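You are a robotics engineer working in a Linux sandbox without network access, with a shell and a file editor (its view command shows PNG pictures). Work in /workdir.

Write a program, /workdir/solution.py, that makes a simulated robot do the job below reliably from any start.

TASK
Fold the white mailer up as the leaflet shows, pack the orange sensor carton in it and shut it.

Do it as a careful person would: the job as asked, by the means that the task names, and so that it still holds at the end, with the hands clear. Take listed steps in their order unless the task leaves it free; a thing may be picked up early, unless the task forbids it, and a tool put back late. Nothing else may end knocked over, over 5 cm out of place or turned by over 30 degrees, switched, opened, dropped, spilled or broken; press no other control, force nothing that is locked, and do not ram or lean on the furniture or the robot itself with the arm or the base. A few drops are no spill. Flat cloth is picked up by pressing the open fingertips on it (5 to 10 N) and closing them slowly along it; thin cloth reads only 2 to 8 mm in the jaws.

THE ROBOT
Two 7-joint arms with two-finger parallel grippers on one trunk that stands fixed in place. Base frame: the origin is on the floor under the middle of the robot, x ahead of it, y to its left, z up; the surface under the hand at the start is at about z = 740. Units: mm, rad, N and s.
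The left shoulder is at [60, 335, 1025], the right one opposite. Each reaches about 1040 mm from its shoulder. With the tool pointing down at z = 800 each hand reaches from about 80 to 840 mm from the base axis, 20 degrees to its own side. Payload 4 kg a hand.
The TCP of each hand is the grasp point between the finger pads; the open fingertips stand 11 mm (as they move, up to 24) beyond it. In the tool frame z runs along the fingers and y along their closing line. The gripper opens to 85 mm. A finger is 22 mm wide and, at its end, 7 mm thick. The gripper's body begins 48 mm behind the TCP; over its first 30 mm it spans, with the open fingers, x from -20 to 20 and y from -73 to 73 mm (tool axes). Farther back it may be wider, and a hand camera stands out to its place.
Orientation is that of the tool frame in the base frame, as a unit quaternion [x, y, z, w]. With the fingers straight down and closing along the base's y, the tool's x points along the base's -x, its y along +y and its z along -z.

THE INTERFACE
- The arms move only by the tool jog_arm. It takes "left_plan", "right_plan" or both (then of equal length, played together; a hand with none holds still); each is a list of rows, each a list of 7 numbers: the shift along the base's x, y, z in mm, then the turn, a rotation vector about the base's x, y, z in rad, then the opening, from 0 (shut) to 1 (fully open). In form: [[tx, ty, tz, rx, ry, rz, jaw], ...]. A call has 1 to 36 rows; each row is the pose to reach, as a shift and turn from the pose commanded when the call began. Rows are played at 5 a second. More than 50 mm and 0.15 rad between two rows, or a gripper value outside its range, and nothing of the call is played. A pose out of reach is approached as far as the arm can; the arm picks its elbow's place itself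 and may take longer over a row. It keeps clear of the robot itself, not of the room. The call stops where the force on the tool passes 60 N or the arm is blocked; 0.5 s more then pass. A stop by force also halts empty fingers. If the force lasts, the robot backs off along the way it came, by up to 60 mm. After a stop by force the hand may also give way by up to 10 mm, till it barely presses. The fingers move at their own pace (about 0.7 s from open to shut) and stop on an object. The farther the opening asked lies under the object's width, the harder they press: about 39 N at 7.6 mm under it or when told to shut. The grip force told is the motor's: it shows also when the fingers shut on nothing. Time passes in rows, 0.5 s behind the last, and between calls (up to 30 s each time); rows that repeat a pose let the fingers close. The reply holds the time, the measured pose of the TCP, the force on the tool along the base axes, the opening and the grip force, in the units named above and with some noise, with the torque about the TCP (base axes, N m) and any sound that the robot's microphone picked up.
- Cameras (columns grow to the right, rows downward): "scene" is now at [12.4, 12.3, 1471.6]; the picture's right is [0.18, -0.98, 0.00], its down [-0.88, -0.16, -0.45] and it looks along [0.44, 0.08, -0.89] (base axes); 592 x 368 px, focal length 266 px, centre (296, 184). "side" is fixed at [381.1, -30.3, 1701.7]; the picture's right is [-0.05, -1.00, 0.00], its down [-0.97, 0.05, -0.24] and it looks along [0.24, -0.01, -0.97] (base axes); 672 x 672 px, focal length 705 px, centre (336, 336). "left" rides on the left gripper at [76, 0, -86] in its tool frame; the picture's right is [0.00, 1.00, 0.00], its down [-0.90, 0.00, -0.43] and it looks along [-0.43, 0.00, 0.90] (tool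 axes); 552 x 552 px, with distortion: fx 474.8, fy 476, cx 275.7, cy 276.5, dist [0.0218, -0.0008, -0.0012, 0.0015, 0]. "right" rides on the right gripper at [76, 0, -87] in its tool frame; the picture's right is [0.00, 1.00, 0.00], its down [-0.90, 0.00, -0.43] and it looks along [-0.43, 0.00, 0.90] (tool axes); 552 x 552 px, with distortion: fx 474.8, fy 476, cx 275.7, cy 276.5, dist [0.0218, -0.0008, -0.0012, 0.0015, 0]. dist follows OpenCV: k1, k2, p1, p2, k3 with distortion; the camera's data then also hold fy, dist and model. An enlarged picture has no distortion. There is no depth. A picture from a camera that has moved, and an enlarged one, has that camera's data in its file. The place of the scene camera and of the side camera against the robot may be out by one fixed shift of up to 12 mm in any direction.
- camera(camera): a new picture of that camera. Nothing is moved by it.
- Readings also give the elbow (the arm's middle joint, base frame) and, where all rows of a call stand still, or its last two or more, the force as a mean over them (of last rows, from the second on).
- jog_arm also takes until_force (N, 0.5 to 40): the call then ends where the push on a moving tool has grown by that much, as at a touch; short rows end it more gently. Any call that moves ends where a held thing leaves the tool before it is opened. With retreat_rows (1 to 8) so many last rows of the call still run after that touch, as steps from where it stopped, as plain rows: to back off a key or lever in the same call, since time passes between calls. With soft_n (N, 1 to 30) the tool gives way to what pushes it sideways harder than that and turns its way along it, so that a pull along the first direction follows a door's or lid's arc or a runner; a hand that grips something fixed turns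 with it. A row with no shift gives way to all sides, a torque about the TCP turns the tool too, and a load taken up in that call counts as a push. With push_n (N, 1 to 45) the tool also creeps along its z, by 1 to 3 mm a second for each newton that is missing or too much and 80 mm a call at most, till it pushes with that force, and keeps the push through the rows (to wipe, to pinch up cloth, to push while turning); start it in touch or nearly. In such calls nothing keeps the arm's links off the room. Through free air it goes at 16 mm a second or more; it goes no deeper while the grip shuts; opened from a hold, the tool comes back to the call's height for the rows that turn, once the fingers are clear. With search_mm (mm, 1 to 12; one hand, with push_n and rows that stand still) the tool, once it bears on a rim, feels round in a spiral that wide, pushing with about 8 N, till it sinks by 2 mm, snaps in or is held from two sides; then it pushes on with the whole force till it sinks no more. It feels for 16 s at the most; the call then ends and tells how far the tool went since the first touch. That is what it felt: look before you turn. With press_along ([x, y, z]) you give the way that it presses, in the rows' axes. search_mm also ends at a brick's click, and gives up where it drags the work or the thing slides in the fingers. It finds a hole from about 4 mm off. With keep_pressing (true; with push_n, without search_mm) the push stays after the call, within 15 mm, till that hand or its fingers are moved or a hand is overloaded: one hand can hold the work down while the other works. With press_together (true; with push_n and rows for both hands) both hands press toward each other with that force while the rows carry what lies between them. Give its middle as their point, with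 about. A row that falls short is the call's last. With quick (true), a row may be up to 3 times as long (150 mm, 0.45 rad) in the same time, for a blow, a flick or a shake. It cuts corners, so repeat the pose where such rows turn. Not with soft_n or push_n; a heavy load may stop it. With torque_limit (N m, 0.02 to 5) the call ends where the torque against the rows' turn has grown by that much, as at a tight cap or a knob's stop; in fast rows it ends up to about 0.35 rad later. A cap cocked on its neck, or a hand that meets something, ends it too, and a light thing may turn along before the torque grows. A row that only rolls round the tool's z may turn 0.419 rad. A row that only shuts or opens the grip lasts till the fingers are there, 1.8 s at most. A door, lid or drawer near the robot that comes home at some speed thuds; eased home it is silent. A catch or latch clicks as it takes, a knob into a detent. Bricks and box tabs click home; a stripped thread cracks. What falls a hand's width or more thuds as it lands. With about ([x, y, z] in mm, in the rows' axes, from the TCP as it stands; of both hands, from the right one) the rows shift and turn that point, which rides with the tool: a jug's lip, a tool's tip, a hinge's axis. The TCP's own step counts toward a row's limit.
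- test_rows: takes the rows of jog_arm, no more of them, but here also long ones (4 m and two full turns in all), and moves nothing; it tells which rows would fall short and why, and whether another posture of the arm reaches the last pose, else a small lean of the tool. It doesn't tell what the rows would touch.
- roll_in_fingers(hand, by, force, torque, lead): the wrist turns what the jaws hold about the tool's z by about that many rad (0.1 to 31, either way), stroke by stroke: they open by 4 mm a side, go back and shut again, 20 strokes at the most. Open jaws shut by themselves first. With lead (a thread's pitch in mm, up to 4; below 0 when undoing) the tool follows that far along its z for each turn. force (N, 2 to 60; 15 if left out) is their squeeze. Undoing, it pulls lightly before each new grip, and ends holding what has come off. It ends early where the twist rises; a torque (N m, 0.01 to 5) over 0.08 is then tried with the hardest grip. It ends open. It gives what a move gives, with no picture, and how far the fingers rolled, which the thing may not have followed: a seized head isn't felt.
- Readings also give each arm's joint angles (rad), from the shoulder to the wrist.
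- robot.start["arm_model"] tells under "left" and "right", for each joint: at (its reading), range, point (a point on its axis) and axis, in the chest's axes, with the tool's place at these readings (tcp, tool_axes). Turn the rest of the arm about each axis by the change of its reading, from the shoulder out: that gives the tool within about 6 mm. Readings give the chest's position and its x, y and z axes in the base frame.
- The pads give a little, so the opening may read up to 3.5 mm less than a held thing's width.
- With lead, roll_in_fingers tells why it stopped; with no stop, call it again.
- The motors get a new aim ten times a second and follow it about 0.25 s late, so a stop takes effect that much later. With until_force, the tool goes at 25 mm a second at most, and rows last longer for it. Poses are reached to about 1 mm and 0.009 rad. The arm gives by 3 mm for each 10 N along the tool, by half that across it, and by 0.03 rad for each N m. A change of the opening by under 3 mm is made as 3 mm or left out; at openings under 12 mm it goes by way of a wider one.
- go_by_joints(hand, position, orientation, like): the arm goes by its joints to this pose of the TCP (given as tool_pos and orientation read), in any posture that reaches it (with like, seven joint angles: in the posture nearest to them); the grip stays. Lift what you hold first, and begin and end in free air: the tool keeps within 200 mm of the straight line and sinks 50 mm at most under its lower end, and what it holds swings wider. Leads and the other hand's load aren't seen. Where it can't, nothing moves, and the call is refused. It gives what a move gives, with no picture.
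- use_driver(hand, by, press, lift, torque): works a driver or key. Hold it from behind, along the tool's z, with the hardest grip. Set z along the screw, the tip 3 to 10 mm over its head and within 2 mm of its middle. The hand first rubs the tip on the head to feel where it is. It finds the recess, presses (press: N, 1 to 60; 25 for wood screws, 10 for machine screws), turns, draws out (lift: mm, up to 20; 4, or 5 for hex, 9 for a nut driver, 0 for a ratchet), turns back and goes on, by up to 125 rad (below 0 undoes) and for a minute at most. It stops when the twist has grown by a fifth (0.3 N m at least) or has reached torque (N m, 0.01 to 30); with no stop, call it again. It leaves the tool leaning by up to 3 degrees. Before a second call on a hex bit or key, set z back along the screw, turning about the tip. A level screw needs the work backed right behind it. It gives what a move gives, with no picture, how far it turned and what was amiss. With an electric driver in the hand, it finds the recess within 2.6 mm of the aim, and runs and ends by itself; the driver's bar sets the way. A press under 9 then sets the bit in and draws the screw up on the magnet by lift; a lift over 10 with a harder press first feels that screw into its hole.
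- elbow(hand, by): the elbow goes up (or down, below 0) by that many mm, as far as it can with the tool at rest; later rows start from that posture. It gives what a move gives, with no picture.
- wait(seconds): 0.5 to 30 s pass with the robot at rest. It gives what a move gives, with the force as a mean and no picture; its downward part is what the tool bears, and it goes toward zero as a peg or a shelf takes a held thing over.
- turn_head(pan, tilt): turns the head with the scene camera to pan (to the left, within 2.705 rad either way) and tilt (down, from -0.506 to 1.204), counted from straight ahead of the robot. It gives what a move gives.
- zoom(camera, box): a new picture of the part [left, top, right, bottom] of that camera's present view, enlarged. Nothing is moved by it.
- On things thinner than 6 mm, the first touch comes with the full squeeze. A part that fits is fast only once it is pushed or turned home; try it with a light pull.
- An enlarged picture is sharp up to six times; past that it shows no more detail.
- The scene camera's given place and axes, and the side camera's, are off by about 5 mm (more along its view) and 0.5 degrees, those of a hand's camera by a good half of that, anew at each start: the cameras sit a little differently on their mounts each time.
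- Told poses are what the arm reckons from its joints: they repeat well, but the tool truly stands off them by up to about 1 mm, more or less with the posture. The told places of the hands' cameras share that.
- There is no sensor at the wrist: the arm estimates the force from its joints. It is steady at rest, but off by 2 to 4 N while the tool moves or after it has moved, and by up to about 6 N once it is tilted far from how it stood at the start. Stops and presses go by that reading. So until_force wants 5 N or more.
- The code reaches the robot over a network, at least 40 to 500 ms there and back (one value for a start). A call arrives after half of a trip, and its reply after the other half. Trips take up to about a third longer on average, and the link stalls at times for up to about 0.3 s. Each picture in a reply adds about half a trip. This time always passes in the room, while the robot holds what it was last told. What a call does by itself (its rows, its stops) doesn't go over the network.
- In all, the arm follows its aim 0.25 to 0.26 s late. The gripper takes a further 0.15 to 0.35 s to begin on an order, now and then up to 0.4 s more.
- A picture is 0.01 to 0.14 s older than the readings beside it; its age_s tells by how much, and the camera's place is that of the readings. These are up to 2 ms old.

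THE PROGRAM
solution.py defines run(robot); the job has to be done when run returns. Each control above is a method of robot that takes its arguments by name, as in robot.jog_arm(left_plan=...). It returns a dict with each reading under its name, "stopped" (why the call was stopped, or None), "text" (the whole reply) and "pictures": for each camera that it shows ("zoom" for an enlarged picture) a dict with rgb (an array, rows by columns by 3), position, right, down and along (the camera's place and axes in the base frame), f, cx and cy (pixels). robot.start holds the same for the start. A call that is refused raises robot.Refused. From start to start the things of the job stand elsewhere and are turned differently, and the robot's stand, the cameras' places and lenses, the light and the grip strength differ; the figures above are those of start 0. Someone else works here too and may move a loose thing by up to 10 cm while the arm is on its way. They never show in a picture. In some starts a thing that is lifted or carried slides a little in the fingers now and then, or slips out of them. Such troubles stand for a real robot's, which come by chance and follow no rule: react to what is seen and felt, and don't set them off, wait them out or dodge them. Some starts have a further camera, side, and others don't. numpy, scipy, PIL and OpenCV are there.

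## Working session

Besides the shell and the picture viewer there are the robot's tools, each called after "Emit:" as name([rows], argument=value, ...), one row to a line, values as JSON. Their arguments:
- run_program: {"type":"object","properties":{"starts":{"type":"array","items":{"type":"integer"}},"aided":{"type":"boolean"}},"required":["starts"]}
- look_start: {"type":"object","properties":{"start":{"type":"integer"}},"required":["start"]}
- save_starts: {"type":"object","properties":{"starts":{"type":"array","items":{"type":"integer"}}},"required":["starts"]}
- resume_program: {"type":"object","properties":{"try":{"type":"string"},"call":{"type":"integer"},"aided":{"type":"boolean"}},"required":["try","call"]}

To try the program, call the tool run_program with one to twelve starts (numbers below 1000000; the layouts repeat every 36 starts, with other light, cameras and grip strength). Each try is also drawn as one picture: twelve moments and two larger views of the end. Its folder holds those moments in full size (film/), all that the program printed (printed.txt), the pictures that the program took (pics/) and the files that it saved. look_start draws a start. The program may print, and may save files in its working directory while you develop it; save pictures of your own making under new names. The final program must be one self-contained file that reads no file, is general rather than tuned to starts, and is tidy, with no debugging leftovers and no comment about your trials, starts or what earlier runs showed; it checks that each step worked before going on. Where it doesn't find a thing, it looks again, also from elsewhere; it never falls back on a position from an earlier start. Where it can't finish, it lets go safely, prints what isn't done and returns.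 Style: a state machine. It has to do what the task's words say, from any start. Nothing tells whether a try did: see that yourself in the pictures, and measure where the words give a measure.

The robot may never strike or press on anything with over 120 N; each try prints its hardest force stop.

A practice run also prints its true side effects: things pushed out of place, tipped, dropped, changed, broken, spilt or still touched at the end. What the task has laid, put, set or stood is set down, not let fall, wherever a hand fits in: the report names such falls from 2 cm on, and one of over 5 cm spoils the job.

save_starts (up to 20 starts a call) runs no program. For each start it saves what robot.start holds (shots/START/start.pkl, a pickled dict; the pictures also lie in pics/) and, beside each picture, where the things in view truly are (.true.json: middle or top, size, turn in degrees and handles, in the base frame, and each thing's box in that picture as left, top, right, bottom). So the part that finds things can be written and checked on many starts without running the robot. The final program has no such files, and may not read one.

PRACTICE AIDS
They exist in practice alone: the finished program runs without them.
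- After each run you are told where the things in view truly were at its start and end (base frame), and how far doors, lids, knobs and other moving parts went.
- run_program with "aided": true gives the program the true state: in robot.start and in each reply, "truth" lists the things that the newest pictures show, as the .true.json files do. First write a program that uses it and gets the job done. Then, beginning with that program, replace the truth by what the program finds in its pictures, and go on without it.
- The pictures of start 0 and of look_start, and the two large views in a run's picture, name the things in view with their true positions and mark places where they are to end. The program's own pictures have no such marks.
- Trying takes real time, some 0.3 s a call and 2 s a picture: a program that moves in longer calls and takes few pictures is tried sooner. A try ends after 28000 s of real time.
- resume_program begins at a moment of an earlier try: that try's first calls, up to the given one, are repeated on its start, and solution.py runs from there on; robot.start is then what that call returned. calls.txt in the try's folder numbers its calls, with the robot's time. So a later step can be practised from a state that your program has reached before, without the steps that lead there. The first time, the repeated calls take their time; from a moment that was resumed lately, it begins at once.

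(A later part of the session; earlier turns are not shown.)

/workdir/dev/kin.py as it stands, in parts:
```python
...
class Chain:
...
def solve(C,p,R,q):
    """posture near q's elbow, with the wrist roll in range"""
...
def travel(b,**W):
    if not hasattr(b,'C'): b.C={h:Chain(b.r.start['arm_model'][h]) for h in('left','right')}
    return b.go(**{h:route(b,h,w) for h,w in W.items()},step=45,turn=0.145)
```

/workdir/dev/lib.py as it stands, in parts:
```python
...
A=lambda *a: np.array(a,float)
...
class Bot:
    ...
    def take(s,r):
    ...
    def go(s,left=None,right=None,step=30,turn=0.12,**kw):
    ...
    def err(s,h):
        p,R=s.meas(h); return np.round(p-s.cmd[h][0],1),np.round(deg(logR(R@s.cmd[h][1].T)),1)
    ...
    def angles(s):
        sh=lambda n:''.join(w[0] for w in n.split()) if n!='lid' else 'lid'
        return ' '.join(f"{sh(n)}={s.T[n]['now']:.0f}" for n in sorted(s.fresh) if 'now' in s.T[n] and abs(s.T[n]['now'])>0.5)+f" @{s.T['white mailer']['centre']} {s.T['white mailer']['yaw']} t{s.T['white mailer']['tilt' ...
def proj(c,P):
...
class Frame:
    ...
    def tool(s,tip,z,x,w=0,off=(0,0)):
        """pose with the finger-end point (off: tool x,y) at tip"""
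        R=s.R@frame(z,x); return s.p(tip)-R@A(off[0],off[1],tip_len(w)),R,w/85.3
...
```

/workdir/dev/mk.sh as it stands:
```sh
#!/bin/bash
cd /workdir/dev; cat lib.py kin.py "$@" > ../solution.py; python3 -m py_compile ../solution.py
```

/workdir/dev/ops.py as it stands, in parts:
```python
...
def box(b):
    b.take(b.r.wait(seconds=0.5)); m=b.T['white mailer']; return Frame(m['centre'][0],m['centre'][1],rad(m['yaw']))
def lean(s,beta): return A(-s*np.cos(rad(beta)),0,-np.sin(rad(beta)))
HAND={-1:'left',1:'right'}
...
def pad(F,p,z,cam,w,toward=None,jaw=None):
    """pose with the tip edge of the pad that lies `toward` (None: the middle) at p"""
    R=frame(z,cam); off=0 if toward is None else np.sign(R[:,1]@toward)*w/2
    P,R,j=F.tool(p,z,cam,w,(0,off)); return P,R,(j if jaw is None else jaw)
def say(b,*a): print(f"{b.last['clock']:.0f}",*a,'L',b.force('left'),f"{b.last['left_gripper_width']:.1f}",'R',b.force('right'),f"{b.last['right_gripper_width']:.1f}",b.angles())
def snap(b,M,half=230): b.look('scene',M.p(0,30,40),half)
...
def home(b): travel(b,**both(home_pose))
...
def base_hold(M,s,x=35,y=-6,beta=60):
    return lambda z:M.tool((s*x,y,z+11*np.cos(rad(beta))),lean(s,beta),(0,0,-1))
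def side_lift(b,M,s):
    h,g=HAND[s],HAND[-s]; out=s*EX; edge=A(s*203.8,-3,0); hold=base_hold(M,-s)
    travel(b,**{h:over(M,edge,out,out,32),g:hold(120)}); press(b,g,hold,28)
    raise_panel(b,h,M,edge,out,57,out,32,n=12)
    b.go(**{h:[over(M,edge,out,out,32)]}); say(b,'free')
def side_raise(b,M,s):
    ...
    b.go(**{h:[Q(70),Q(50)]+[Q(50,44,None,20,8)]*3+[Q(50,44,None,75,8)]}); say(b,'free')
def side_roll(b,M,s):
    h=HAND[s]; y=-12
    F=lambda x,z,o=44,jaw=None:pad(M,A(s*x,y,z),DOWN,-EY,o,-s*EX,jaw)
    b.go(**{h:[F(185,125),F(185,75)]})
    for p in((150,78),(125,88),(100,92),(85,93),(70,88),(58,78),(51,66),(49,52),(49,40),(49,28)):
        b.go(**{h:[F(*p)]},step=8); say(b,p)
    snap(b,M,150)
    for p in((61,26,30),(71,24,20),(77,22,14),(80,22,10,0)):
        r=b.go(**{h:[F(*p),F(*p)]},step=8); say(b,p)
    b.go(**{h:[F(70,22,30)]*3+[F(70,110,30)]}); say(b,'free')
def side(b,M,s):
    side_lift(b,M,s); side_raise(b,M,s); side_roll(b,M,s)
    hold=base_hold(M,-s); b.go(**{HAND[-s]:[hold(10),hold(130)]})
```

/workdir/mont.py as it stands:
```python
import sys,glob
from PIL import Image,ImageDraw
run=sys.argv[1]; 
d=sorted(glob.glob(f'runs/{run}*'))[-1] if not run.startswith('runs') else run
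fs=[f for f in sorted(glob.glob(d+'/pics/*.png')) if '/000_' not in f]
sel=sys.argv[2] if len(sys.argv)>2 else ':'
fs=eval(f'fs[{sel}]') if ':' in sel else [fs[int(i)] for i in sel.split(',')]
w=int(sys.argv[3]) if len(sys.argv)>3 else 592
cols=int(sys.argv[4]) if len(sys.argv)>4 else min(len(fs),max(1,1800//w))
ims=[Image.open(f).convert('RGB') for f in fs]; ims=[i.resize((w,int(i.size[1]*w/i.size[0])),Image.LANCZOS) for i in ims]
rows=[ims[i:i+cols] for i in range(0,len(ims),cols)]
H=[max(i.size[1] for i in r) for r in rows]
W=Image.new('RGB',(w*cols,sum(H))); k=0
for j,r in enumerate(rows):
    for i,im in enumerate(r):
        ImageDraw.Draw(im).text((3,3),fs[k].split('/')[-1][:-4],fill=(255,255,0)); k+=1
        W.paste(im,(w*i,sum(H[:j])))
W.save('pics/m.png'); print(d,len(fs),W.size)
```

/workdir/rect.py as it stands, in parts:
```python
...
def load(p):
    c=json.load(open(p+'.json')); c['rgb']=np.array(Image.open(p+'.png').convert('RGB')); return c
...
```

View /workdir/pics/m.png

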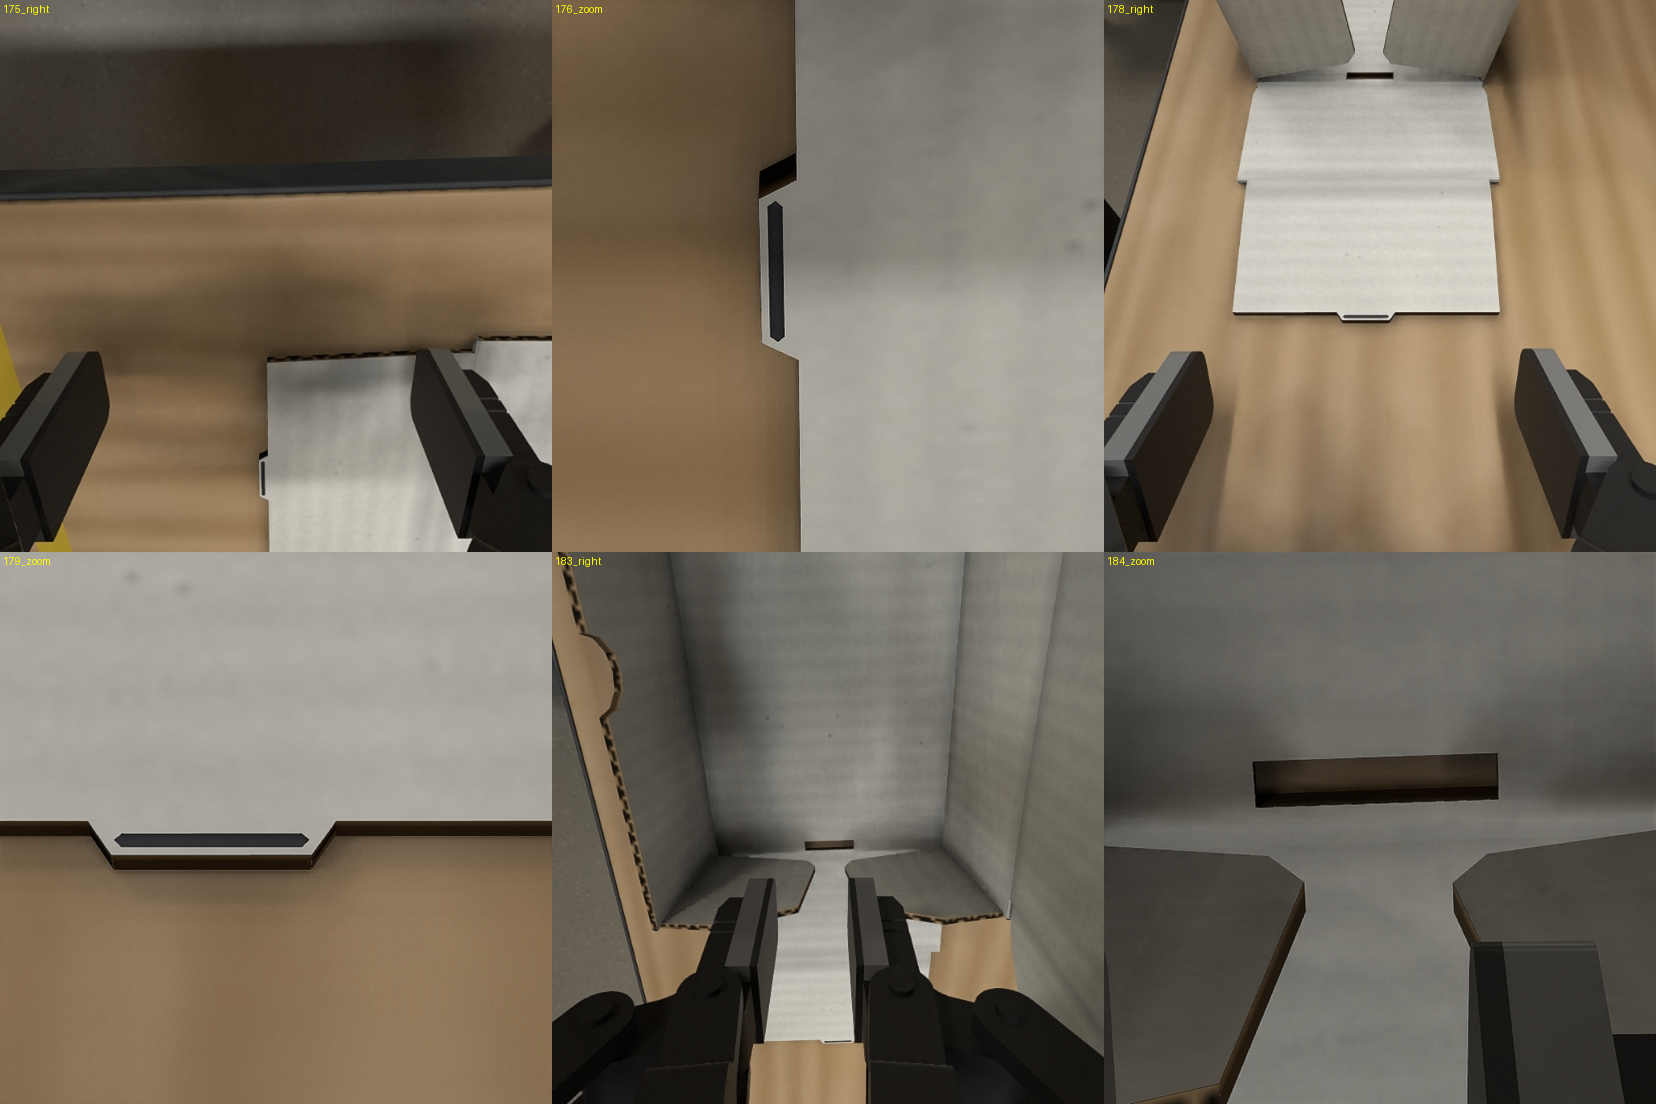

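```bash
cd /workdir
cat > t4.py <<'E'
import pickle,sys
exec(open('dev/lib.py').read()); exec(open('dev/kin.py').read()); exec(open('dev/ops.py').read())
np.set_printoptions(precision=2)
st=pickle.load(open('shots/0/start.pkl','rb'))
C={h:Chain(st['arm_model'][h]) for h in('left','right')}
print(C['left'].lim.T)
for X,Y in((440,-100),(520,-100),(520,40)):
  M=Frame(X,Y,rad(-90))
  for h,s in(('right',1),('left',-1)):
   for cam in(-1,1):
    q=np.array(st[h+'_joint angles'])
    for lam in(0,21,42):
        u=A(0,-np.sin(rad(lam)),np.cos(rad(lam)))
        p,R,_=M.tool(A(s*85,30,20),-u,(0,cam,0),10)
        r=solve(C[h],p,R,q)
        print(X,Y,h,cam,lam,None if r is None else np.round(r,2))
        if r is not None:q=r
E
python3 t4.py
```

```text
[[-3.05 -2.2  -3.05  0.03 -3.05 -2.04 -3.05]
 [ 3.05  2.2   3.05  2.53  3.05  2.04  3.05]]
440 -100 right -1 0 [-0.39  1.28 -1.44  1.86  1.33  1.37  1.71]
440 -100 right -1 21 [-0.35  1.24 -1.41  2.23  1.76  1.36  1.21]
440 -100 right -1 42 [-0.06  1.25 -1.1   2.53  2.22  1.64  0.58]
440 -100 right 1 0 [-0.33  1.06 -1.17  1.86  1.14  1.08 -1.31]
440 -100 right 1 21 [-0.24  0.93 -1.06  2.24  1.72  0.92 -2.  ]
440 -100 right 1 42 [ 0.01  1.14 -0.96  2.53  2.24  1.5  -2.65]
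440 -100 left -1 0 [ 0.32  0.95 -0.69  1.49  0.69  0.95  1.93]
440 -100 left -1 21 [ 0.36  0.93 -0.82  1.82  1.39  0.92  1.18]
440 -100 left -1 42 [ 0.58  1.   -0.73  2.03  1.85  1.19  0.56]
440 -100 left 1 0 [ 0.28  0.98 -0.77  1.49  0.77  0.99 -1.27]
440 -100 left 1 21 [ 0.49  0.84 -0.59  1.82  1.25  0.74 -1.9 ]
440 -100 left 1 42 [ 0.75  0.89 -0.46  2.04  1.8   0.97 -2.64]
520 -100 right -1 0 [-0.34  1.33 -1.43  1.58  1.33  1.43  1.94]
520 -100 right -1 21 [-0.38  1.29 -1.4   2.    1.75  1.32  1.48]
520 -100 right -1 42 [-0.25  1.28 -1.16  2.31  2.27  1.47  0.93]
520 -100 right 1 0 [-0.3   1.16 -1.18  1.58  1.13  1.21 -1.12]
520 -100 right 1 21 [-0.31  1.05 -1.12  2.    1.65  0.99 -1.7 ]
520 -100 right 1 42 [-0.16  1.12 -0.97  2.31  2.28  1.28 -2.37]
520 -100 left -1 0 [ 0.29  1.07 -0.71  1.21  0.7   1.1   2.1 ]
520 -100 left -1 21 [ 0.27  1.02 -0.86  1.62  1.36  0.96  1.42]
520 -100 left -1 42 [ 0.47  1.01 -0.68  1.88  1.88  1.06  0.75]
520 -100 left 1 0 [ 0.26  1.09 -0.79  1.21  0.77  1.14 -1.09]
520 -100 left 1 21 [ 0.35  0.94 -0.68  1.62  1.24  0.83 -1.67]
520 -100 left 1 42 [ 0.61  0.93 -0.45  1.89  1.83  0.88 -2.45]
520 40 right -1 0 [-0.01  1.33 -1.38  1.35  1.3   1.44  1.84]
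520 40 right -1 21 [-0.02  1.28 -1.33  1.75  1.69  1.34  1.38]
520 40 right -1 42 [ 0.12  1.27 -1.14  2.03  2.1   1.48  0.88]
520 40 right 1 0 [ 0.03  1.2  -1.14  1.35  1.09  1.26 -1.22]
520 40 right 1 21 [ 0.06  1.07 -1.04  1.76  1.52  1.04 -1.76]
520 40 right 1 42 [ 0.26  1.06 -0.84  2.03  2.02  1.19 -2.41]
520 40 left -1 0 [ 0.01  0.95 -0.71  1.51  0.71  0.95  2.21]
520 40 left -1 21 [-0.05  0.92 -0.87  1.91  1.5   0.81  1.4 ]
520 40 left -1 42 [ 0.12  0.99 -0.77  2.21  2.17  1.12  0.63]
520 40 left 1 0 [-0.03  0.98 -0.79  1.51  0.79  0.99 -0.98]
520 40 left 1 21 [ 0.06  0.83 -0.67  1.92  1.4   0.65 -1.7 ]
520 40 left 1 42 [ 0.23  0.91 -0.59  2.22  2.19  0.99 -2.62]
```

```bash
cd /workdir; cat > dev/e4.py <<'E'
def run(robot):
    b=Bot(robot); b.take(b.r.wait(seconds=.5)); M=Frame(443,-105,rad(-92)); h='right'; s=1
    def F(z,j,lam=40,y=28):
        u=A(0,-np.sin(rad(lam)),np.cos(rad(lam)))
        return pad(M,A(s*85,y,z),-u,-EY,10,None,j/85.3)
    b.go(**{h:[F(30,16,0,-12)]*2}); say(b)
    b.go(**{h:[F(30,16)]},turn=.08); say(b,b.err(h),b.last['right_joint angles'])
    b.go(**{h:[F(30,8)]*3}); say(b,b.last['right_grip_force'])
    for d in(4,8,11,14,17,20,23,26):
        b.go(**{h:[F(30-d,8)]}); say(b,d,b.err(h)[0],b.last['right_grip_force'])
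    snap(b,M,150)
    z=30-26+b.err(h)[0][2]
    b.go(**{h:[F(z,8)]}); say(b)
    b.go(**{h:[F(z,25)]*3}); say(b)
    b.go(**{h:[F(110,25,20)]}); say(b)
E
dev/mk.sh ops.py e4.py
```

```text
(no output)
```

Emit:
resume_program(try="runs/028_start0", call=173, aided=true)

```text
start 0: the program ran to its end; ended at 370 s after 17 calls; force stops 0; side effects: mailer is still touched; picture: runs/032_start0/film.png
truly, at the start (base frame, mm): white mailer middle [540.0, -113.0, 741.0], turned -163.0 degrees; orange sensor carton middle [610.0, 83.0, 754.0], turned -105.0 degrees; white mailer inside top [541.0, -116.0, 743.0], turned -163.0 degrees; white mailer left front ear middle [621.0, -8.0, 741.0], turned to -0.0 degrees (shut 90.0, open 0.0); white mailer front wall middle [518.0, -37.0, 741.0], turned to 0.0 degrees (shut 90.0, open 0.0); white mailer right lid wing middle [492.0, -291.0, 741.0], turned to 0.0 degrees (shut 90.0, open 0.0); white mailer right back ear middle [460.0, -218.0, 741.0], turned to 0.0 degrees (shut 90.0, open 0.0); white mailer lid middle [585.0, -263.0, 741.0], turned to -0.0 degrees (shut 90.0, open 0.0); white mailer back wall middle [563.0, -188.0, 741.0], turned to -0.0 degrees (shut 90.0, open 0.0); white mailer right outer wall middle [429.0, -146.0, 741.0], turned to -0.0 degrees (shut 90.0, open 0.0); white mailer right front ear middle [415.0, -69.0, 741.0], turned to -0.0 degrees (shut 90.0, open 0.0); white mailer right wall top middle [399.0, -155.0, 741.0], turned to -0.0 degrees (shut 90.0, open 0.0); white mailer tuck flap middle [606.0, -333.0, 741.0], turned to -0.0 degrees (shut 90.0, open 0.0); white mailer right inner wall middle [371.0, -163.0, 741.0], turned to -0.0 degrees (shut 90.0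, open 0.0); white mailer left outer wall middle [651.0, -79.0, 741.0], turned to -0.0 degrees (shut 90.0, open 0.0); white mailer left wall top middle [681.0, -71.0, 741.0], turned to -0.0 degrees (shut 90.0, open 0.0)
truly, at the end (base frame, mm): white mailer middle [444.0, -106.0, 741.0], turned -91.0 degrees; orange sensor carton middle [720.0, 170.0, 754.0], turned -90.0 degrees; white mailer inside top [448.0, -106.0, 743.0], turned -91.0 degrees; white mailer left front ear middle [412.0, -20.0, 771.0], turned to 89.6 degrees (shut 90.0, open 0.0); white mailer right lid wing middle [504.0, -204.0, 846.0], turned to 0.0 degrees (shut 90.0, open 0.0); white mailer left back ear middle [480.0, -21.0, 771.0], turned to 89.8 degrees (shut 90.0, open 0.0); white mailer front wall middle [388.0, -105.0, 768.0], turned to 80.3 degrees (shut 90.0, open 0.0); white mailer right inner wall middle [443.0, -203.0, 801.0], turned to 73.4 degrees (shut 90.0, open 0.0); white mailer left outer wall middle [446.0, 10.0, 742.0], turned to 0.8 degrees (shut 90.0, open 0.0); white mailer back wall middle [500.0, -107.0, 769.0], turned to 80.3 degrees (shut 90.0, open 0.0); white mailer right wall top middle [442.0, -228.0, 788.0], turned to 34.1 degrees (shut 90.0, open 0.0); white mailer lid middle [506.0, -107.0, 846.0], turned to 8.3 degrees (shut 90.0, open 0.0); white mailer right back ear middle [477.0, -192.0, 771.0], turned to 87.4 degrees (shut 90.0, open 0.0); white mailer left wall top middle [447.0, 41.0, 742.0], turned to -0.4 degrees (shut 90.0, open 0.0); white mailer tuck flap middle [509.0, -107.0, 919.0], turned to -3.5 degrees (shut 90.0, open 0.0); white mailer right outer wall middle [442.0, -211.0, 763.0], turned to 51.9 degrees (shut 90.0, open 0.0)
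truly, parts that move: white mailer left front ear turns from 90 (shut) to 0 (open) degrees: -0 at the start, -0 to 89.7 on the way, 89.6 at the end; white mailer front wall turns from 90 (shut) to 0 (open) degrees: 0 at the start, 0 to 80.3 on the way, 80.3 at the end; white mailer right lid wing turns from 90 (shut) to 0 (open) degrees: 0 at the start, 0 to 0 on the way, 0 at the end; white mailer right back ear turns from 90 (shut) to 0 (open) degrees: 0 at the start, 0 to 90.1 on the way, 87.4 at the end; white mailer lid turns from 90 (shut) to 0 (open) degrees: -0 at the start, -0 to 8.3 on the way, 8.3 at the end; white mailer back wall turns from 90 (shut) to 0 (open) degrees: -0 at the start, -0 to 80.4 on the way, 80.3 at the end; white mailer right outer wall turns from 90 (shut) to 0 (open) degrees: -0 at the start, -0 to 90.5 on the way, 51.9 at the end; white mailer right front ear turns from 90 (shut) to 0 (open) degrees: -0 at the start, -0 to 90.1 on the way, 90.1 at the end
354 L [-1.8  5.  27.4] 0.0 R [-1.8  3.4 -1.3] 17.7 bw=80 fw=80 lbe=90 lfe=90 low=1 lid=8 rfe=90 riw=122 row=90 rwt=46 @[443.0, -105.0, 741.0] -92.0 t0
356 (array([-1.5,  1.8, -1.3]), array([0.4, 0.1, 0.8])) [0.058, 0.967, -0.833, 2.519, 2.211, 1.269, 0.419] L [ 0.1  3.2 25.9] 0.0 R [-4.   3.4  3.1] 17.7 bw=80 fw=80 lbe=90 lfe=90 low=1 lid=8 rfe=90 riw=124 row=90 rwt=45 @[444.0, -105.0, 741.0] -91.0 t0
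358 9.1 L [-0.2  3.6 26.6] 0.0 R [-3.1  1.2 -0.6] 10.4 bw=80 fw=80 lbe=90 lfe=90 low=1 lid=8 rfe=90 riw=122 row=90 rwt=55 @[444.0, -105.0, 741.0] -91.0 t0
359 4 [-1.3 -0.   1.5] 7.2 L [ 0.   3.4 26.3] 0.0 R [-5.  -0.4  7.8] 9.6 bw=80 fw=80 lbe=90 lfe=90 low=1 lid=8 rfe=90 riw=121 row=90 rwt=58 @[444.0, -106.0, 741.0] -91.0 t0
360 8 [-0.5 -0.1  3.5] 7.1 L [ 0.1  3.4 26.2] 0.0 R [-4.7 -0.1 11.1] 9.3 bw=80 fw=80 lbe=90 lfe=90 low=1 lid=8 rfe=90 riw=120 row=90 rwt=60 @[444.0, -106.0, 741.0] -91.0 t0
360 11 [ 0.3 -0.1  3.8] 7.5 L [ 0.1  3.4 26.2] 0.0 R [-3.4  0.9 11.9] 9.3 bw=80 fw=80 lbe=90 lfe=90 low=1 lid=8 rfe=90 riw=119 row=90 rwt=60 @[444.0, -106.0, 741.0] -91.0 t0
361 14 [ 1.1 -0.3  3.8] 7.6 L [ 0.1  3.3 26.3] 0.0 R [-3.4  0.4 12.1] 9.3 bw=80 fw=80 lbe=90 lfe=90 low=1 lid=8 rfe=90 riw=119 row=90 rwt=60 @[444.0, -106.0, 741.0] -91.0 t0
362 17 [ 1.  -0.1  4.1] 7.5 L [ 0.2  3.3 26.3] 0.0 R [-2.3  0.5 11.6] 9.3 bw=80 fw=80 lbe=90 lfe=90 low=1 lid=8 rfe=90 riw=119 row=90 rwt=61 @[444.0, -106.0, 741.0] -91.0 t0
363 20 [ 1.5 -0.   4.6] 8.1 L [ 0.1  3.3 26.1] 0.0 R [-1.  -0.2 13.2] 9.3 bw=80 fw=80 lbe=90 lfe=90 low=1 lid=8 rfe=90 riw=119 row=90 rwt=61 @[444.0, -106.0, 741.0] -91.0 t0
364 23 [ 1.7 -0.   5.8] 7.1 L [ 0.2  3.3 26.3] 0.0 R [ 0.  -0.9 16.8] 9.6 bw=80 fw=80 lbe=90 lfe=90 low=1 lid=8 rfe=90 riw=119 row=90 rwt=61 @[444.0, -106.0, 741.0] -91.0 t0
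365 26 [ 1.6 -0.   8.4] 6.9 L [ 0.3  3.2 26.2] 0.0 R [-0.6 -1.4 23.2] 9.6 bw=80 fw=80 lbe=90 lfe=90 low=1 lid=8 rfe=90 riw=119 row=90 rwt=61 @[444.0, -106.0, 741.0] -91.0 t0
366 L [ 0.   3.5 26.5] 0.0 R [2.2 0.2 4.8] 9.6 bw=80 fw=80 lbe=90 lfe=90 low=1 lid=8 rbe=90 rfe=90 riw=119 row=90 rwt=61 @[444.0, -106.0, 741.0] -91.0 t0
368 L [ 0.1  3.4 26.5] 0.0 R [ 1.  -1.1  2.8] 24.9 bw=80 fw=80 lbe=90 lfe=90 low=1 lid=8 rbe=90 rfe=90 riw=116 row=90 rwt=55 @[444.0, -106.0, 741.0] -91.0 t0
370 L [-0.6  4.3 27. ] 0.0 R [-0.1 -1.1  0.2] 24.9 bw=80 fw=80 lbe=90 lfe=90 low=1 lid=8 rbe=87 riw=73 row=52 rwt=34 tf=-4 @[444.0, -106.0, 741.0] -91.0 t0
```

```bash
cd /workdir; python3 mont.py 032 -1: 1184 1; tail -8 runs/032_start0/calls.txt
```

```text
runs/032_start0 1 (1184, 736)
183 362.9 s jog_arm
184 363.8 s jog_arm
185 364.6 s jog_arm
186 364.8 s camera
187 365.0 s zoom
188 365.9 s jog_arm
189 368.0 s jog_arm
190 369.9 s jog_arm
```

View /workdir/pics/m.png

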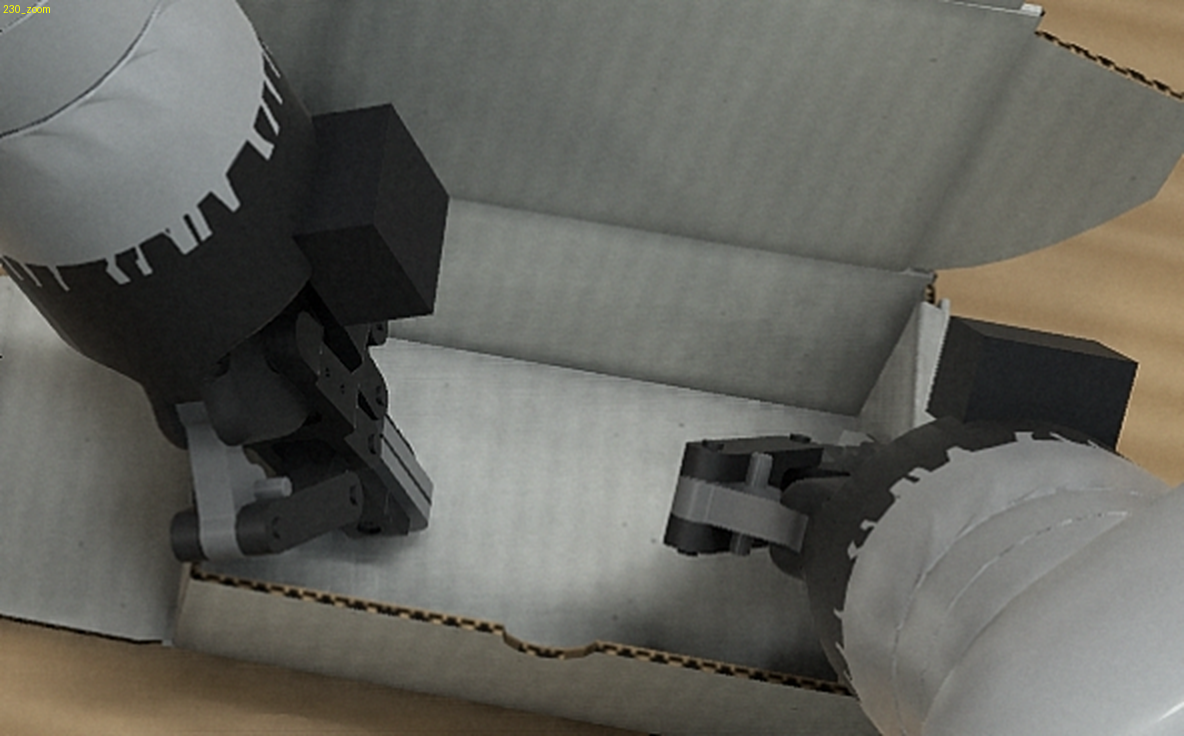

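View /workdir/runs/032_start0/film.png

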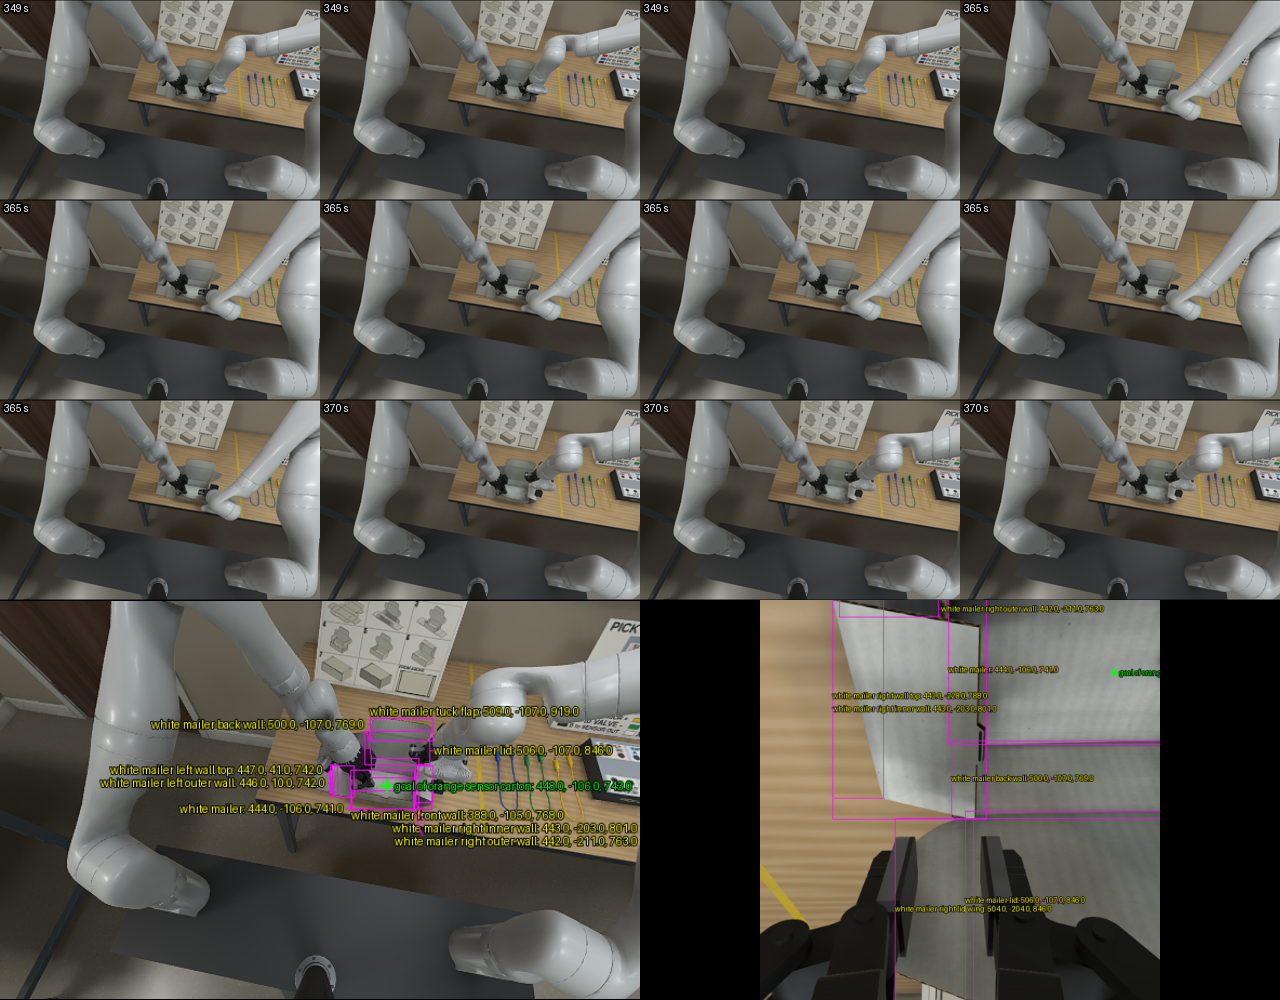

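```bash
cd /workdir
python3 - <<'E'
s=open('dev/ops.py').read()
i=s.index('def side_roll')
s=s[:i]+'''def side_roll(b,M,s):
    h,g=HAND[s],HAND[-s]; y=-24; w=38
    B=lambda x,z,o=w:pad(M,A(s*x,y,z),lean(s,30),-EY,o,-EZ)
    travel(b,**{h:B(215,85)}); b.go(**{h:[B(195,55)]})
    for p in((150,57),(115,60),(98,58),(91,48),(90.5,35),(90.5,27),(90.5,22),(90.5,17)):
        b.go(**{h:[B(*p)]},step=8); say(b,p,b.err(h)[0])
    G=lambda x,z,y=8:M.tool((s*(x-9.5),y,z-5.5),lean(-s,60),(0,0,-1))
    b.go(**{g:[base_hold(M,-s)(10),G(10,70,0),G(48,64)]}); say(b)
    for p in((52,48),(57,38),(66,28),(74,24),(80,23),(83,23),(86,23)):
        b.go(**{g:[G(*p)]},step=8); say(b,p,b.err(g)[0])
    snap(b,M,150)
    for z in(14,11,8,5,2,-1,-4):
        b.go(**{h:[B(90.5,z)]},step=8); say(b,z,b.err(h)[0])
    b.go(**{g:[G(60,25),G(20,70,0),base_hold(M,-s)(130)]}); say(b)
    b.go(**{h:[B(92,30),B(130,50),B(160,120)]}); say(b,'free')
def side(b,M,s):
    side_lift(b,M,s); side_raise(b,M,s); side_roll(b,M,s)
'''
open('dev/ops.py','w').write(s)
E
cat > dev/e4.py <<'E'
def run(robot):
    b=Bot(robot); M=box(b)
    side(b,M,1); home(b); M=box(b); snap(b,M); say(b)
E
python3 - <<'E'
s=open('/workdir/dev/lib.py').read()
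s=s.replace("for n in sorted(s.fresh) if 'now' in s.T[n] and abs(s.T[n]['now'])>0.5)","for n in sorted(s.fresh) if 'now' in s.T[n] and abs(s.T[n]['now'])>1.5 and not('ear' in n and abs(s.T[n]['now']-90)<1.5))")
open('/workdir/dev/lib.py','w').write(s)
E
dev/mk.sh ops.py e4.py
```

```text
(no output)
```

Emit:
resume_program(try="runs/027_start0", call=135, aided=true)

```text
start 0: the program ran to its end; ended at 387 s after 59 calls; force stops 0; side effects: none; picture: runs/033_start0/film.png
truly, at the start (base frame, mm): white mailer middle [540.0, -113.0, 741.0], turned -163.0 degrees; orange sensor carton middle [610.0, 83.0, 754.0], turned -105.0 degrees; white mailer inside top [541.0, -116.0, 743.0], turned -163.0 degrees; white mailer left front ear middle [621.0, -8.0, 741.0], turned to -0.0 degrees (shut 90.0, open 0.0); white mailer front wall middle [518.0, -37.0, 741.0], turned to 0.0 degrees (shut 90.0, open 0.0); white mailer right lid wing middle [492.0, -291.0, 741.0], turned to 0.0 degrees (shut 90.0, open 0.0); white mailer right back ear middle [460.0, -218.0, 741.0], turned to 0.0 degrees (shut 90.0, open 0.0); white mailer lid middle [585.0, -263.0, 741.0], turned to -0.0 degrees (shut 90.0, open 0.0); white mailer back wall middle [563.0, -188.0, 741.0], turned to -0.0 degrees (shut 90.0, open 0.0); white mailer right outer wall middle [429.0, -146.0, 741.0], turned to -0.0 degrees (shut 90.0, open 0.0); white mailer right front ear middle [415.0, -69.0, 741.0], turned to -0.0 degrees (shut 90.0, open 0.0); white mailer right wall top middle [399.0, -155.0, 741.0], turned to -0.0 degrees (shut 90.0, open 0.0); white mailer tuck flap middle [606.0, -333.0, 741.0], turned to -0.0 degrees (shut 90.0, open 0.0); white mailer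 right inner wall middle [371.0, -163.0, 741.0], turned to -0.0 degrees (shut 90.0, open 0.0); white mailer left outer wall middle [651.0, -79.0, 741.0], turned to -0.0 degrees (shut 90.0, open 0.0); white mailer left wall top middle [681.0, -71.0, 741.0], turned to -0.0 degrees (shut 90.0, open 0.0)
truly, at the end (base frame, mm): white mailer middle [388.0, -150.0, 792.0], turned -82.0 degrees; orange sensor carton middle [720.0, 170.0, 754.0], turned -90.0 degrees; white mailer inside top [390.0, -149.0, 788.0], turned -82.0 degrees; white mailer right front ear middle [421.0, -232.0, 833.0], turned to 86.7 degrees (shut 90.0, open 0.0); white mailer right wall top middle [451.0, -264.0, 803.0], turned to 30.5 degrees (shut 90.0, open 0.0); white mailer right outer wall middle [424.0, -251.0, 797.0], turned to 52.4 degrees (shut 90.0, open 0.0); white mailer right inner wall middle [462.0, -239.0, 807.0], turned to 69.8 degrees (shut 90.0, open 0.0); white mailer front wall middle [400.0, -148.0, 853.0], turned to 78.5 degrees (shut 90.0, open 0.0); white mailer right back ear middle [438.0, -229.0, 764.0], turned to 86.7 degrees (shut 90.0, open 0.0); white mailer left inner wall middle [365.0, 25.0, 792.0], turned to 1.3 degrees (shut 90.0, open 0.0); white mailer right lid wing middle [518.0, -228.0, 748.0], turned to 0.1 degrees (shut 90.0, open 0.0); white mailer left wall top middle [367.0, -4.0, 792.0], turned to 0.9 degrees (shut 90.0, open 0.0); blue patch lead middle [512.0, -463.0, 742.0]; white mailer left front ear middle [394.0, -56.0, 834.0], turned to 70.8 degrees (shut 90.0, open 0.0); white mailer left outer wall middle [371.0, -35.0, 792.0], turned to 1.1 degrees (shut 90.0, open 0.0); white mailer back wall middle [427.0, -144.0, 742.0], turned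 to 76.0 degrees (shut 90.0, open 0.0)
truly, parts that move: white mailer left front ear turns from 90 (shut) to 0 (open) degrees: -0 at the start, -0 to 90 on the way, 70.8 at the end; white mailer front wall turns from 90 (shut) to 0 (open) degrees: 0 at the start, 0 to 79.5 on the way, 78.5 at the end; white mailer right lid wing turns from 90 (shut) to 0 (open) degrees: 0 at the start, 0 to 0.1 on the way, 0.1 at the end; white mailer right back ear turns from 90 (shut) to 0 (open) degrees: 0 at the start, 0 to 93.6 on the way, 86.7 at the end; white mailer lid turns from 90 (shut) to 0 (open) degrees: -0 at the start, -0 to 8.3 on the way, 5.7 at the end; white mailer back wall turns from 90 (shut) to 0 (open) degrees: -0 at the start, -0 to 79.3 on the way, 76 at the end; white mailer right outer wall turns from 90 (shut) to 0 (open) degrees: -0 at the start, -0.1 to 91.1 on the way, 52.4 at the end; white mailer right front ear turns from 90 (shut) to 0 (open) degrees: -0 at the start, -0 to 94.1 on the way, 86.7 at the end
.2 12. ] 39.7 bw=77 fw=79 lid=8 rbe=94 rfe=94 riw=107 row=91 rwt=13 tf=-4 @[443.0, -104.0, 741.0] -92.0 t0
357 (57, 38) [-0.8  0.1  0.3] L [1.4 2.3 2.6] 0.0 R [-0.5 -2.1 11.3] 39.1 bw=77 fw=79 lid=8 rbe=93 rfe=94 riw=117 row=91 rwt=13 tf=-4 @[443.0, -104.0, 741.0] -92.0 t0
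358 (66, 28) [-0.6  1.   1.5] L [-0.4  4.4  5.4] 0.0 R [-0.6 -2.2 10.2] 39.1 bw=77 fw=79 lid=7 riw=130 row=90 rwt=18 tf=-4 @[443.0, -104.0, 742.0] -92.0 t0
359 (74, 24) [-0.3  2.   1.7] L [-0.2  6.6  4.7] 0.0 R [-1.6 -2.7  7.9] 39.1 bw=77 fw=79 lid=7 riw=125 row=90 rwt=33 tf=-4 @[445.0, -105.0, 745.0] -93.0 t2
360 (80, 23) [0.5 2.5 1.3] L [-1.1  8.2  5. ] 0.0 R [-1.3 -4.6  7.9] 39.7 bw=77 fw=79 lid=7 riw=124 row=90 rwt=39 tf=-4 @[447.0, -107.0, 747.0] -94.0 t4
361 (83, 23) [0.6 3.1 0.5] L [0.1 8.2 4.8] 0.0 R [-1.4 -5.6  7.6] 39.7 bw=77 fw=79 lid=7 riw=123 row=90 rwt=43 tf=-4 @[448.0, -108.0, 748.0] -95.0 t5
362 (86, 23) [0.8 4.4 0.3] L [ 0.1 10.2  6. ] 0.0 R [-1.7 -7.3  7.7] 39.7 bw=77 fw=79 lid=7 riw=123 row=90 rwt=45 tf=-4 @[450.0, -109.0, 749.0] -96.0 t5
363 14 [-0.5 -3.8  3.8] L [1.2 8.3 3.8] 0.0 R [-3.1 -8.2 13.9] 40.9 bw=78 fw=79 lid=7 riw=122 row=90 rwt=45 tf=-4 @[451.0, -109.0, 749.0] -96.0 t5
364 11 [-0.3 -3.7  6.3] L [1.9 6.3 2.8] 0.0 R [ -2.3 -10.2  18. ] 41.2 bw=78 fw=79 lid=7 riw=122 row=90 rwt=47 tf=-4 @[451.0, -109.0, 751.0] -97.0 t6
365 8 [-0.5 -3.9  8.2] L [2.2 5.2 2.7] 0.0 R [ -2.2 -10.2  23.5] 42.0 bw=78 fw=79 lid=7 riw=121 row=90 rwt=49 tf=-4 @[451.0, -109.0, 753.0] -97.0 t8
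366 5 [-0.5 -4.   9.5] L [1.9 4.5 2.9] 0.0 R [-1.5 -9.8 25.9] 42.9 bw=79 fw=79 lid=7 riw=120 row=90 rwt=51 tf=-4 @[451.0, -109.0, 757.0] -96.0 t10
367 2 [-0.4 -3.5 11.7] L [1.9 4.6 3. ] 0.0 R [-1.4 -9.4 32.1] 44.1 bw=79 fw=79 lid=7 riw=118 row=90 rwt=53 tf=-4 @[451.0, -108.0, 757.0] -96.0 t10
368 -1 [-0.2 -2.9 14. ] L [1.7 4.6 2.9] 0.0 R [-1.5 -9.3 36.5] 44.7 bw=79 fw=79 lid=7 riw=117 row=90 rwt=55 tf=-4 @[450.0, -108.0, 757.0] -96.0 t10
369 -4 [-0.2 -2.6 16.4] L [1.4 4.4 3. ] 0.0 R [-2.  -9.2 41.3] 46.1 bw=79 fw=80 lid=7 riw=116 row=90 rwt=57 tf=-4 @[450.0, -108.0, 757.0] -96.0 t11
  (left the tool) 3 7
372 L [0.3 1.2 1.2] 0.0 R [-0.7 -1.3  3.7] 37.7 fw=79 lfe=70 riw=97 row=88 rwt=50 @[443.0, -108.0, 777.0] -91.0 t24
374 free L [0.4 1.4 0.9] 0.0 R [ 0.   0.2 -3.2] 38.3 bw=78 fw=78 lfe=71 lid=6 rbe=88 rfe=88 riw=96 row=85 rwt=33 @[385.0, -169.0, 842.0] -69.0 t37
387 L [0.2 0.9 0.1] 29.9 R [-1.4  0.4  0.2] 29.9 bw=76 fw=78 lfe=71 rbe=87 rfe=87 riw=70 row=52 rwt=30 @[388.0, -150.0, 792.0] -82.0 t76
```

```bash
cd /workdir; sed -n '13,50p' runs/033_start0/printed.txt | cut -c1-190; python3 mont.py 033 -2: 800 2
```

```text
345 (150, 57) [-0.9  0.  -0. ] L [-2.1  6.1 26.3] 0.0 R [ 0.6 -1.6 -1.7] 38.0 bw=79 fw=79 lid=8 riw=27 row=57 @[443.0, -104.0, 741.0] -92.0 t0
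347 (115, 60) [-1.4  0.  -0.6] L [-1.9  6.1 26.4] 0.0 R [ 0.8 -2.  -0.2] 38.0 bw=79 fw=79 lid=8 riw=33 row=75 rwt=2 @[443.0, -104.0, 741.0] -92.0 t0
348 (98, 58) [-1.  -0.3 -0.5] L [-1.8  5.9 26.2] 0.0 R [ 1.3 -2.1  0.6] 38.0 bw=79 fw=79 lid=8 riw=37 row=84 rwt=3 @[443.0, -104.0, 741.0] -92.0 t0
349 (91, 48) [-1.1 -0.2  0.3] L [-1.8  6.  26.4] 0.0 R [ 1.4 -1.5  1.3] 38.0 bw=79 fw=79 lid=8 riw=43 row=89 rwt=5 @[443.0, -104.0, 741.0] -92.0 t0
350 (90.5, 35) [-0.8  0.1  1.1] L [-1.9  6.  26.3] 0.0 R [-0.3 -1.6  5.1] 38.3 bw=79 fw=79 lid=8 riw=63 row=90 rwt=9 @[443.0, -104.0, 741.0] -92.0 t0
351 (90.5, 27) [-1.   0.   1.8] L [-1.6  5.9 26.3] 0.0 R [ 1.4 -1.8  5.5] 38.9 bw=79 fw=79 lid=8 riw=82 row=90 rwt=12 @[443.0, -104.0, 741.0] -92.0 t0
352 (90.5, 22) [-1.  -0.3  1.6] L [-1.6  5.7 25.9] 0.0 R [ 0.5 -0.5  5.9] 38.3 bw=79 fw=79 lid=8 rbe=92 rfe=92 riw=101 row=91 rwt=12 @[443.0, -104.0, 741.0] -92.0 t0
353 (90.5, 17) [-1.2  0.2  4. ] L [-1.6  5.8 26. ] 0.0 R [ 0.  -2.4 11.6] 39.1 bw=79 fw=79 lid=8 rbe=93 rfe=93 riw=107 row=91 rwt=13 @[443.0, -104.0, 741.0] -92.0 t0
355 L [-0.1  1.5  2.1] 0.0 R [-0.4 -1.8 11.8] 39.7 bw=78 fw=79 lid=8 rbe=94 rfe=94 riw=107 row=91 rwt=13 tf=-4 @[443.0, -104.0, 741.0] -92.0 t0
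356 (52, 48) [-0.3  0.1  0.2] L [1.2 1.9 1.2] 0.0 R [-0.4 -2.2 12. ] 39.7 bw=77 fw=79 lid=8 rbe=94 rfe=94 riw=107 row=91 rwt=13 tf=-4 @[443.0, -104.0, 741.0] -92.0 t0
357 (57, 38) [-0.8  0.1  0.3] L [1.4 2.3 2.6] 0.0 R [-0.5 -2.1 11.3] 39.1 bw=77 fw=79 lid=8 rbe=93 rfe=94 riw=117 row=91 rwt=13 tf=-4 @[443.0, -104.0, 741.0] -92.0 t0
358 (66, 28) [-0.6  1.   1.5] L [-0.4  4.4  5.4] 0.0 R [-0.6 -2.2 10.2] 39.1 bw=77 fw=79 lid=7 riw=130 row=90 rwt=18 tf=-4 @[443.0, -104.0, 742.0] -92.0 t0
359 (74, 24) [-0.3  2.   1.7] L [-0.2  6.6  4.7] 0.0 R [-1.6 -2.7  7.9] 39.1 bw=77 fw=79 lid=7 riw=125 row=90 rwt=33 tf=-4 @[445.0, -105.0, 745.0] -93.0 t2
360 (80, 23) [0.5 2.5 1.3] L [-1.1  8.2  5. ] 0.0 R [-1.3 -4.6  7.9] 39.7 bw=77 fw=79 lid=7 riw=124 row=90 rwt=39 tf=-4 @[447.0, -107.0, 747.0] -94.0 t4
361 (83, 23) [0.6 3.1 0.5] L [0.1 8.2 4.8] 0.0 R [-1.4 -5.6  7.6] 39.7 bw=77 fw=79 lid=7 riw=123 row=90 rwt=43 tf=-4 @[448.0, -108.0, 748.0] -95.0 t5
362 (86, 23) [0.8 4.4 0.3] L [ 0.1 10.2  6. ] 0.0 R [-1.7 -7.3  7.7] 39.7 bw=77 fw=79 lid=7 riw=123 row=90 rwt=45 tf=-4 @[450.0, -109.0, 749.0] -96.0 t5
363 14 [-0.5 -3.8  3.8] L [1.2 8.3 3.8] 0.0 R [-3.1 -8.2 13.9] 40.9 bw=78 fw=79 lid=7 riw=122 row=90 rwt=45 tf=-4 @[451.0, -109.0, 749.0] -96.0 t5
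364 11 [-0.3 -3.7  6.3] L [1.9 6.3 2.8] 0.0 R [ -2.3 -10.2  18. ] 41.2 bw=78 fw=79 lid=7 riw=122 row=90 rwt=47 tf=-4 @[451.0, -109.0, 751.0] -97.0 t6
365 8 [-0.5 -3.9  8.2] L [2.2 5.2 2.7] 0.0 R [ -2.2 -10.2  23.5] 42.0 bw=78 fw=79 lid=7 riw=121 row=90 rwt=49 tf=-4 @[451.0, -109.0, 753.0] -97.0 t8
366 5 [-0.5 -4.   9.5] L [1.9 4.5 2.9] 0.0 R [-1.5 -9.8 25.9] 42.9 bw=79 fw=79 lid=7 riw=120 row=90 rwt=51 tf=-4 @[451.0, -109.0, 757.0] -96.0 t10
367 2 [-0.4 -3.5 11.7] L [1.9 4.6 3. ] 0.0 R [-1.4 -9.4 32.1] 44.1 bw=79 fw=79 lid=7 riw=118 row=90 rwt=53 tf=-4 @[451.0, -108.0, 757.0] -96.0 t10
368 -1 [-0.2 -2.9 14. ] L [1.7 4.6 2.9] 0.0 R [-1.5 -9.3 36.5] 44.7 bw=79 fw=79 lid=7 riw=117 row=90 rwt=55 tf=-4 @[450.0, -108.0, 757.0] -96.0 t10
369 -4 [-0.2 -2.6 16.4] L [1.4 4.4 3. ] 0.0 R [-2.  -9.2 41.3] 46.1 bw=79 fw=80 lid=7 riw=116 row=90 rwt=57 tf=-4 @[450.0, -108.0, 757.0] -96.0 t11
  (left the tool) 3 7
372 L [0.3 1.2 1.2] 0.0 R [-0.7 -1.3  3.7] 37.7 fw=79 lfe=70 riw=97 row=88 rwt=50 @[443.0, -108.0, 777.0] -91.0 t24
374 free L [0.4 1.4 0.9] 0.0 R [ 0.   0.2 -3.2] 38.3 bw=78 fw=78 lfe=71 lid=6 rbe=88 rfe=88 riw=96 row=85 rwt=33 @[385.0, -169.0, 842.0] -69.0 t37
387 L [0.2 0.9 0.1] 29.9 R [-1.4  0.4  0.2] 29.9 bw=76 fw=78 lfe=71 rbe=87 rfe=87 riw=70 row=52 rwt=30 @[388.0, -150.0, 792.0] -82.0 t76
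runs/033_start0 2 (1600, 497)
```

```bash
cd /workdir
cat > dev/e4.py <<'E'
def run(robot):
    b=Bot(robot); b.take(b.r.wait(seconds=.5)); M=Frame(443,-105,rad(-92)); h,g='right','left'; s=1
    def F(z,j,lam=28,y=-15):
        u=A(0,-np.sin(rad(lam)),np.cos(rad(lam)))
        return pad(M,A(s*85,y,z),-u,-EY,10,None,j/85.3)
    b.go(**{h:[F(24,16,0,-12)]*2}); say(b)
    b.go(**{h:[F(20,16)]},turn=.08); say(b,b.err(h),b.last['right_joint angles'])
    b.go(**{h:[F(20,8)]*3}); say(b,b.last['right_grip_force'])
    p,R=b.cmd[g]; b.go(left=[(p+A(0,20,150),R,0)])
    G=lambda z,x=86:M.tool((s*x,12,z),lean(-s,50),-EY)
    travel(b,left=G(140,0)); b.go(left=[G(80)]); say(b)
    for z in(68,65,62,59,56,53,50,47,44):
        b.go(left=[G(z)],step=8); say(b,z,b.err(g)[0])
    snap(b,M,150)
    b.go(left=[G(80),G(140,0)]); say(b)
    b.go(**{h:[F(20,25)]*3}); say(b)
    b.go(**{h:[F(110,25,20)]}); say(b)
E
dev/mk.sh ops.py e4.py
```

```text
(no output)
```

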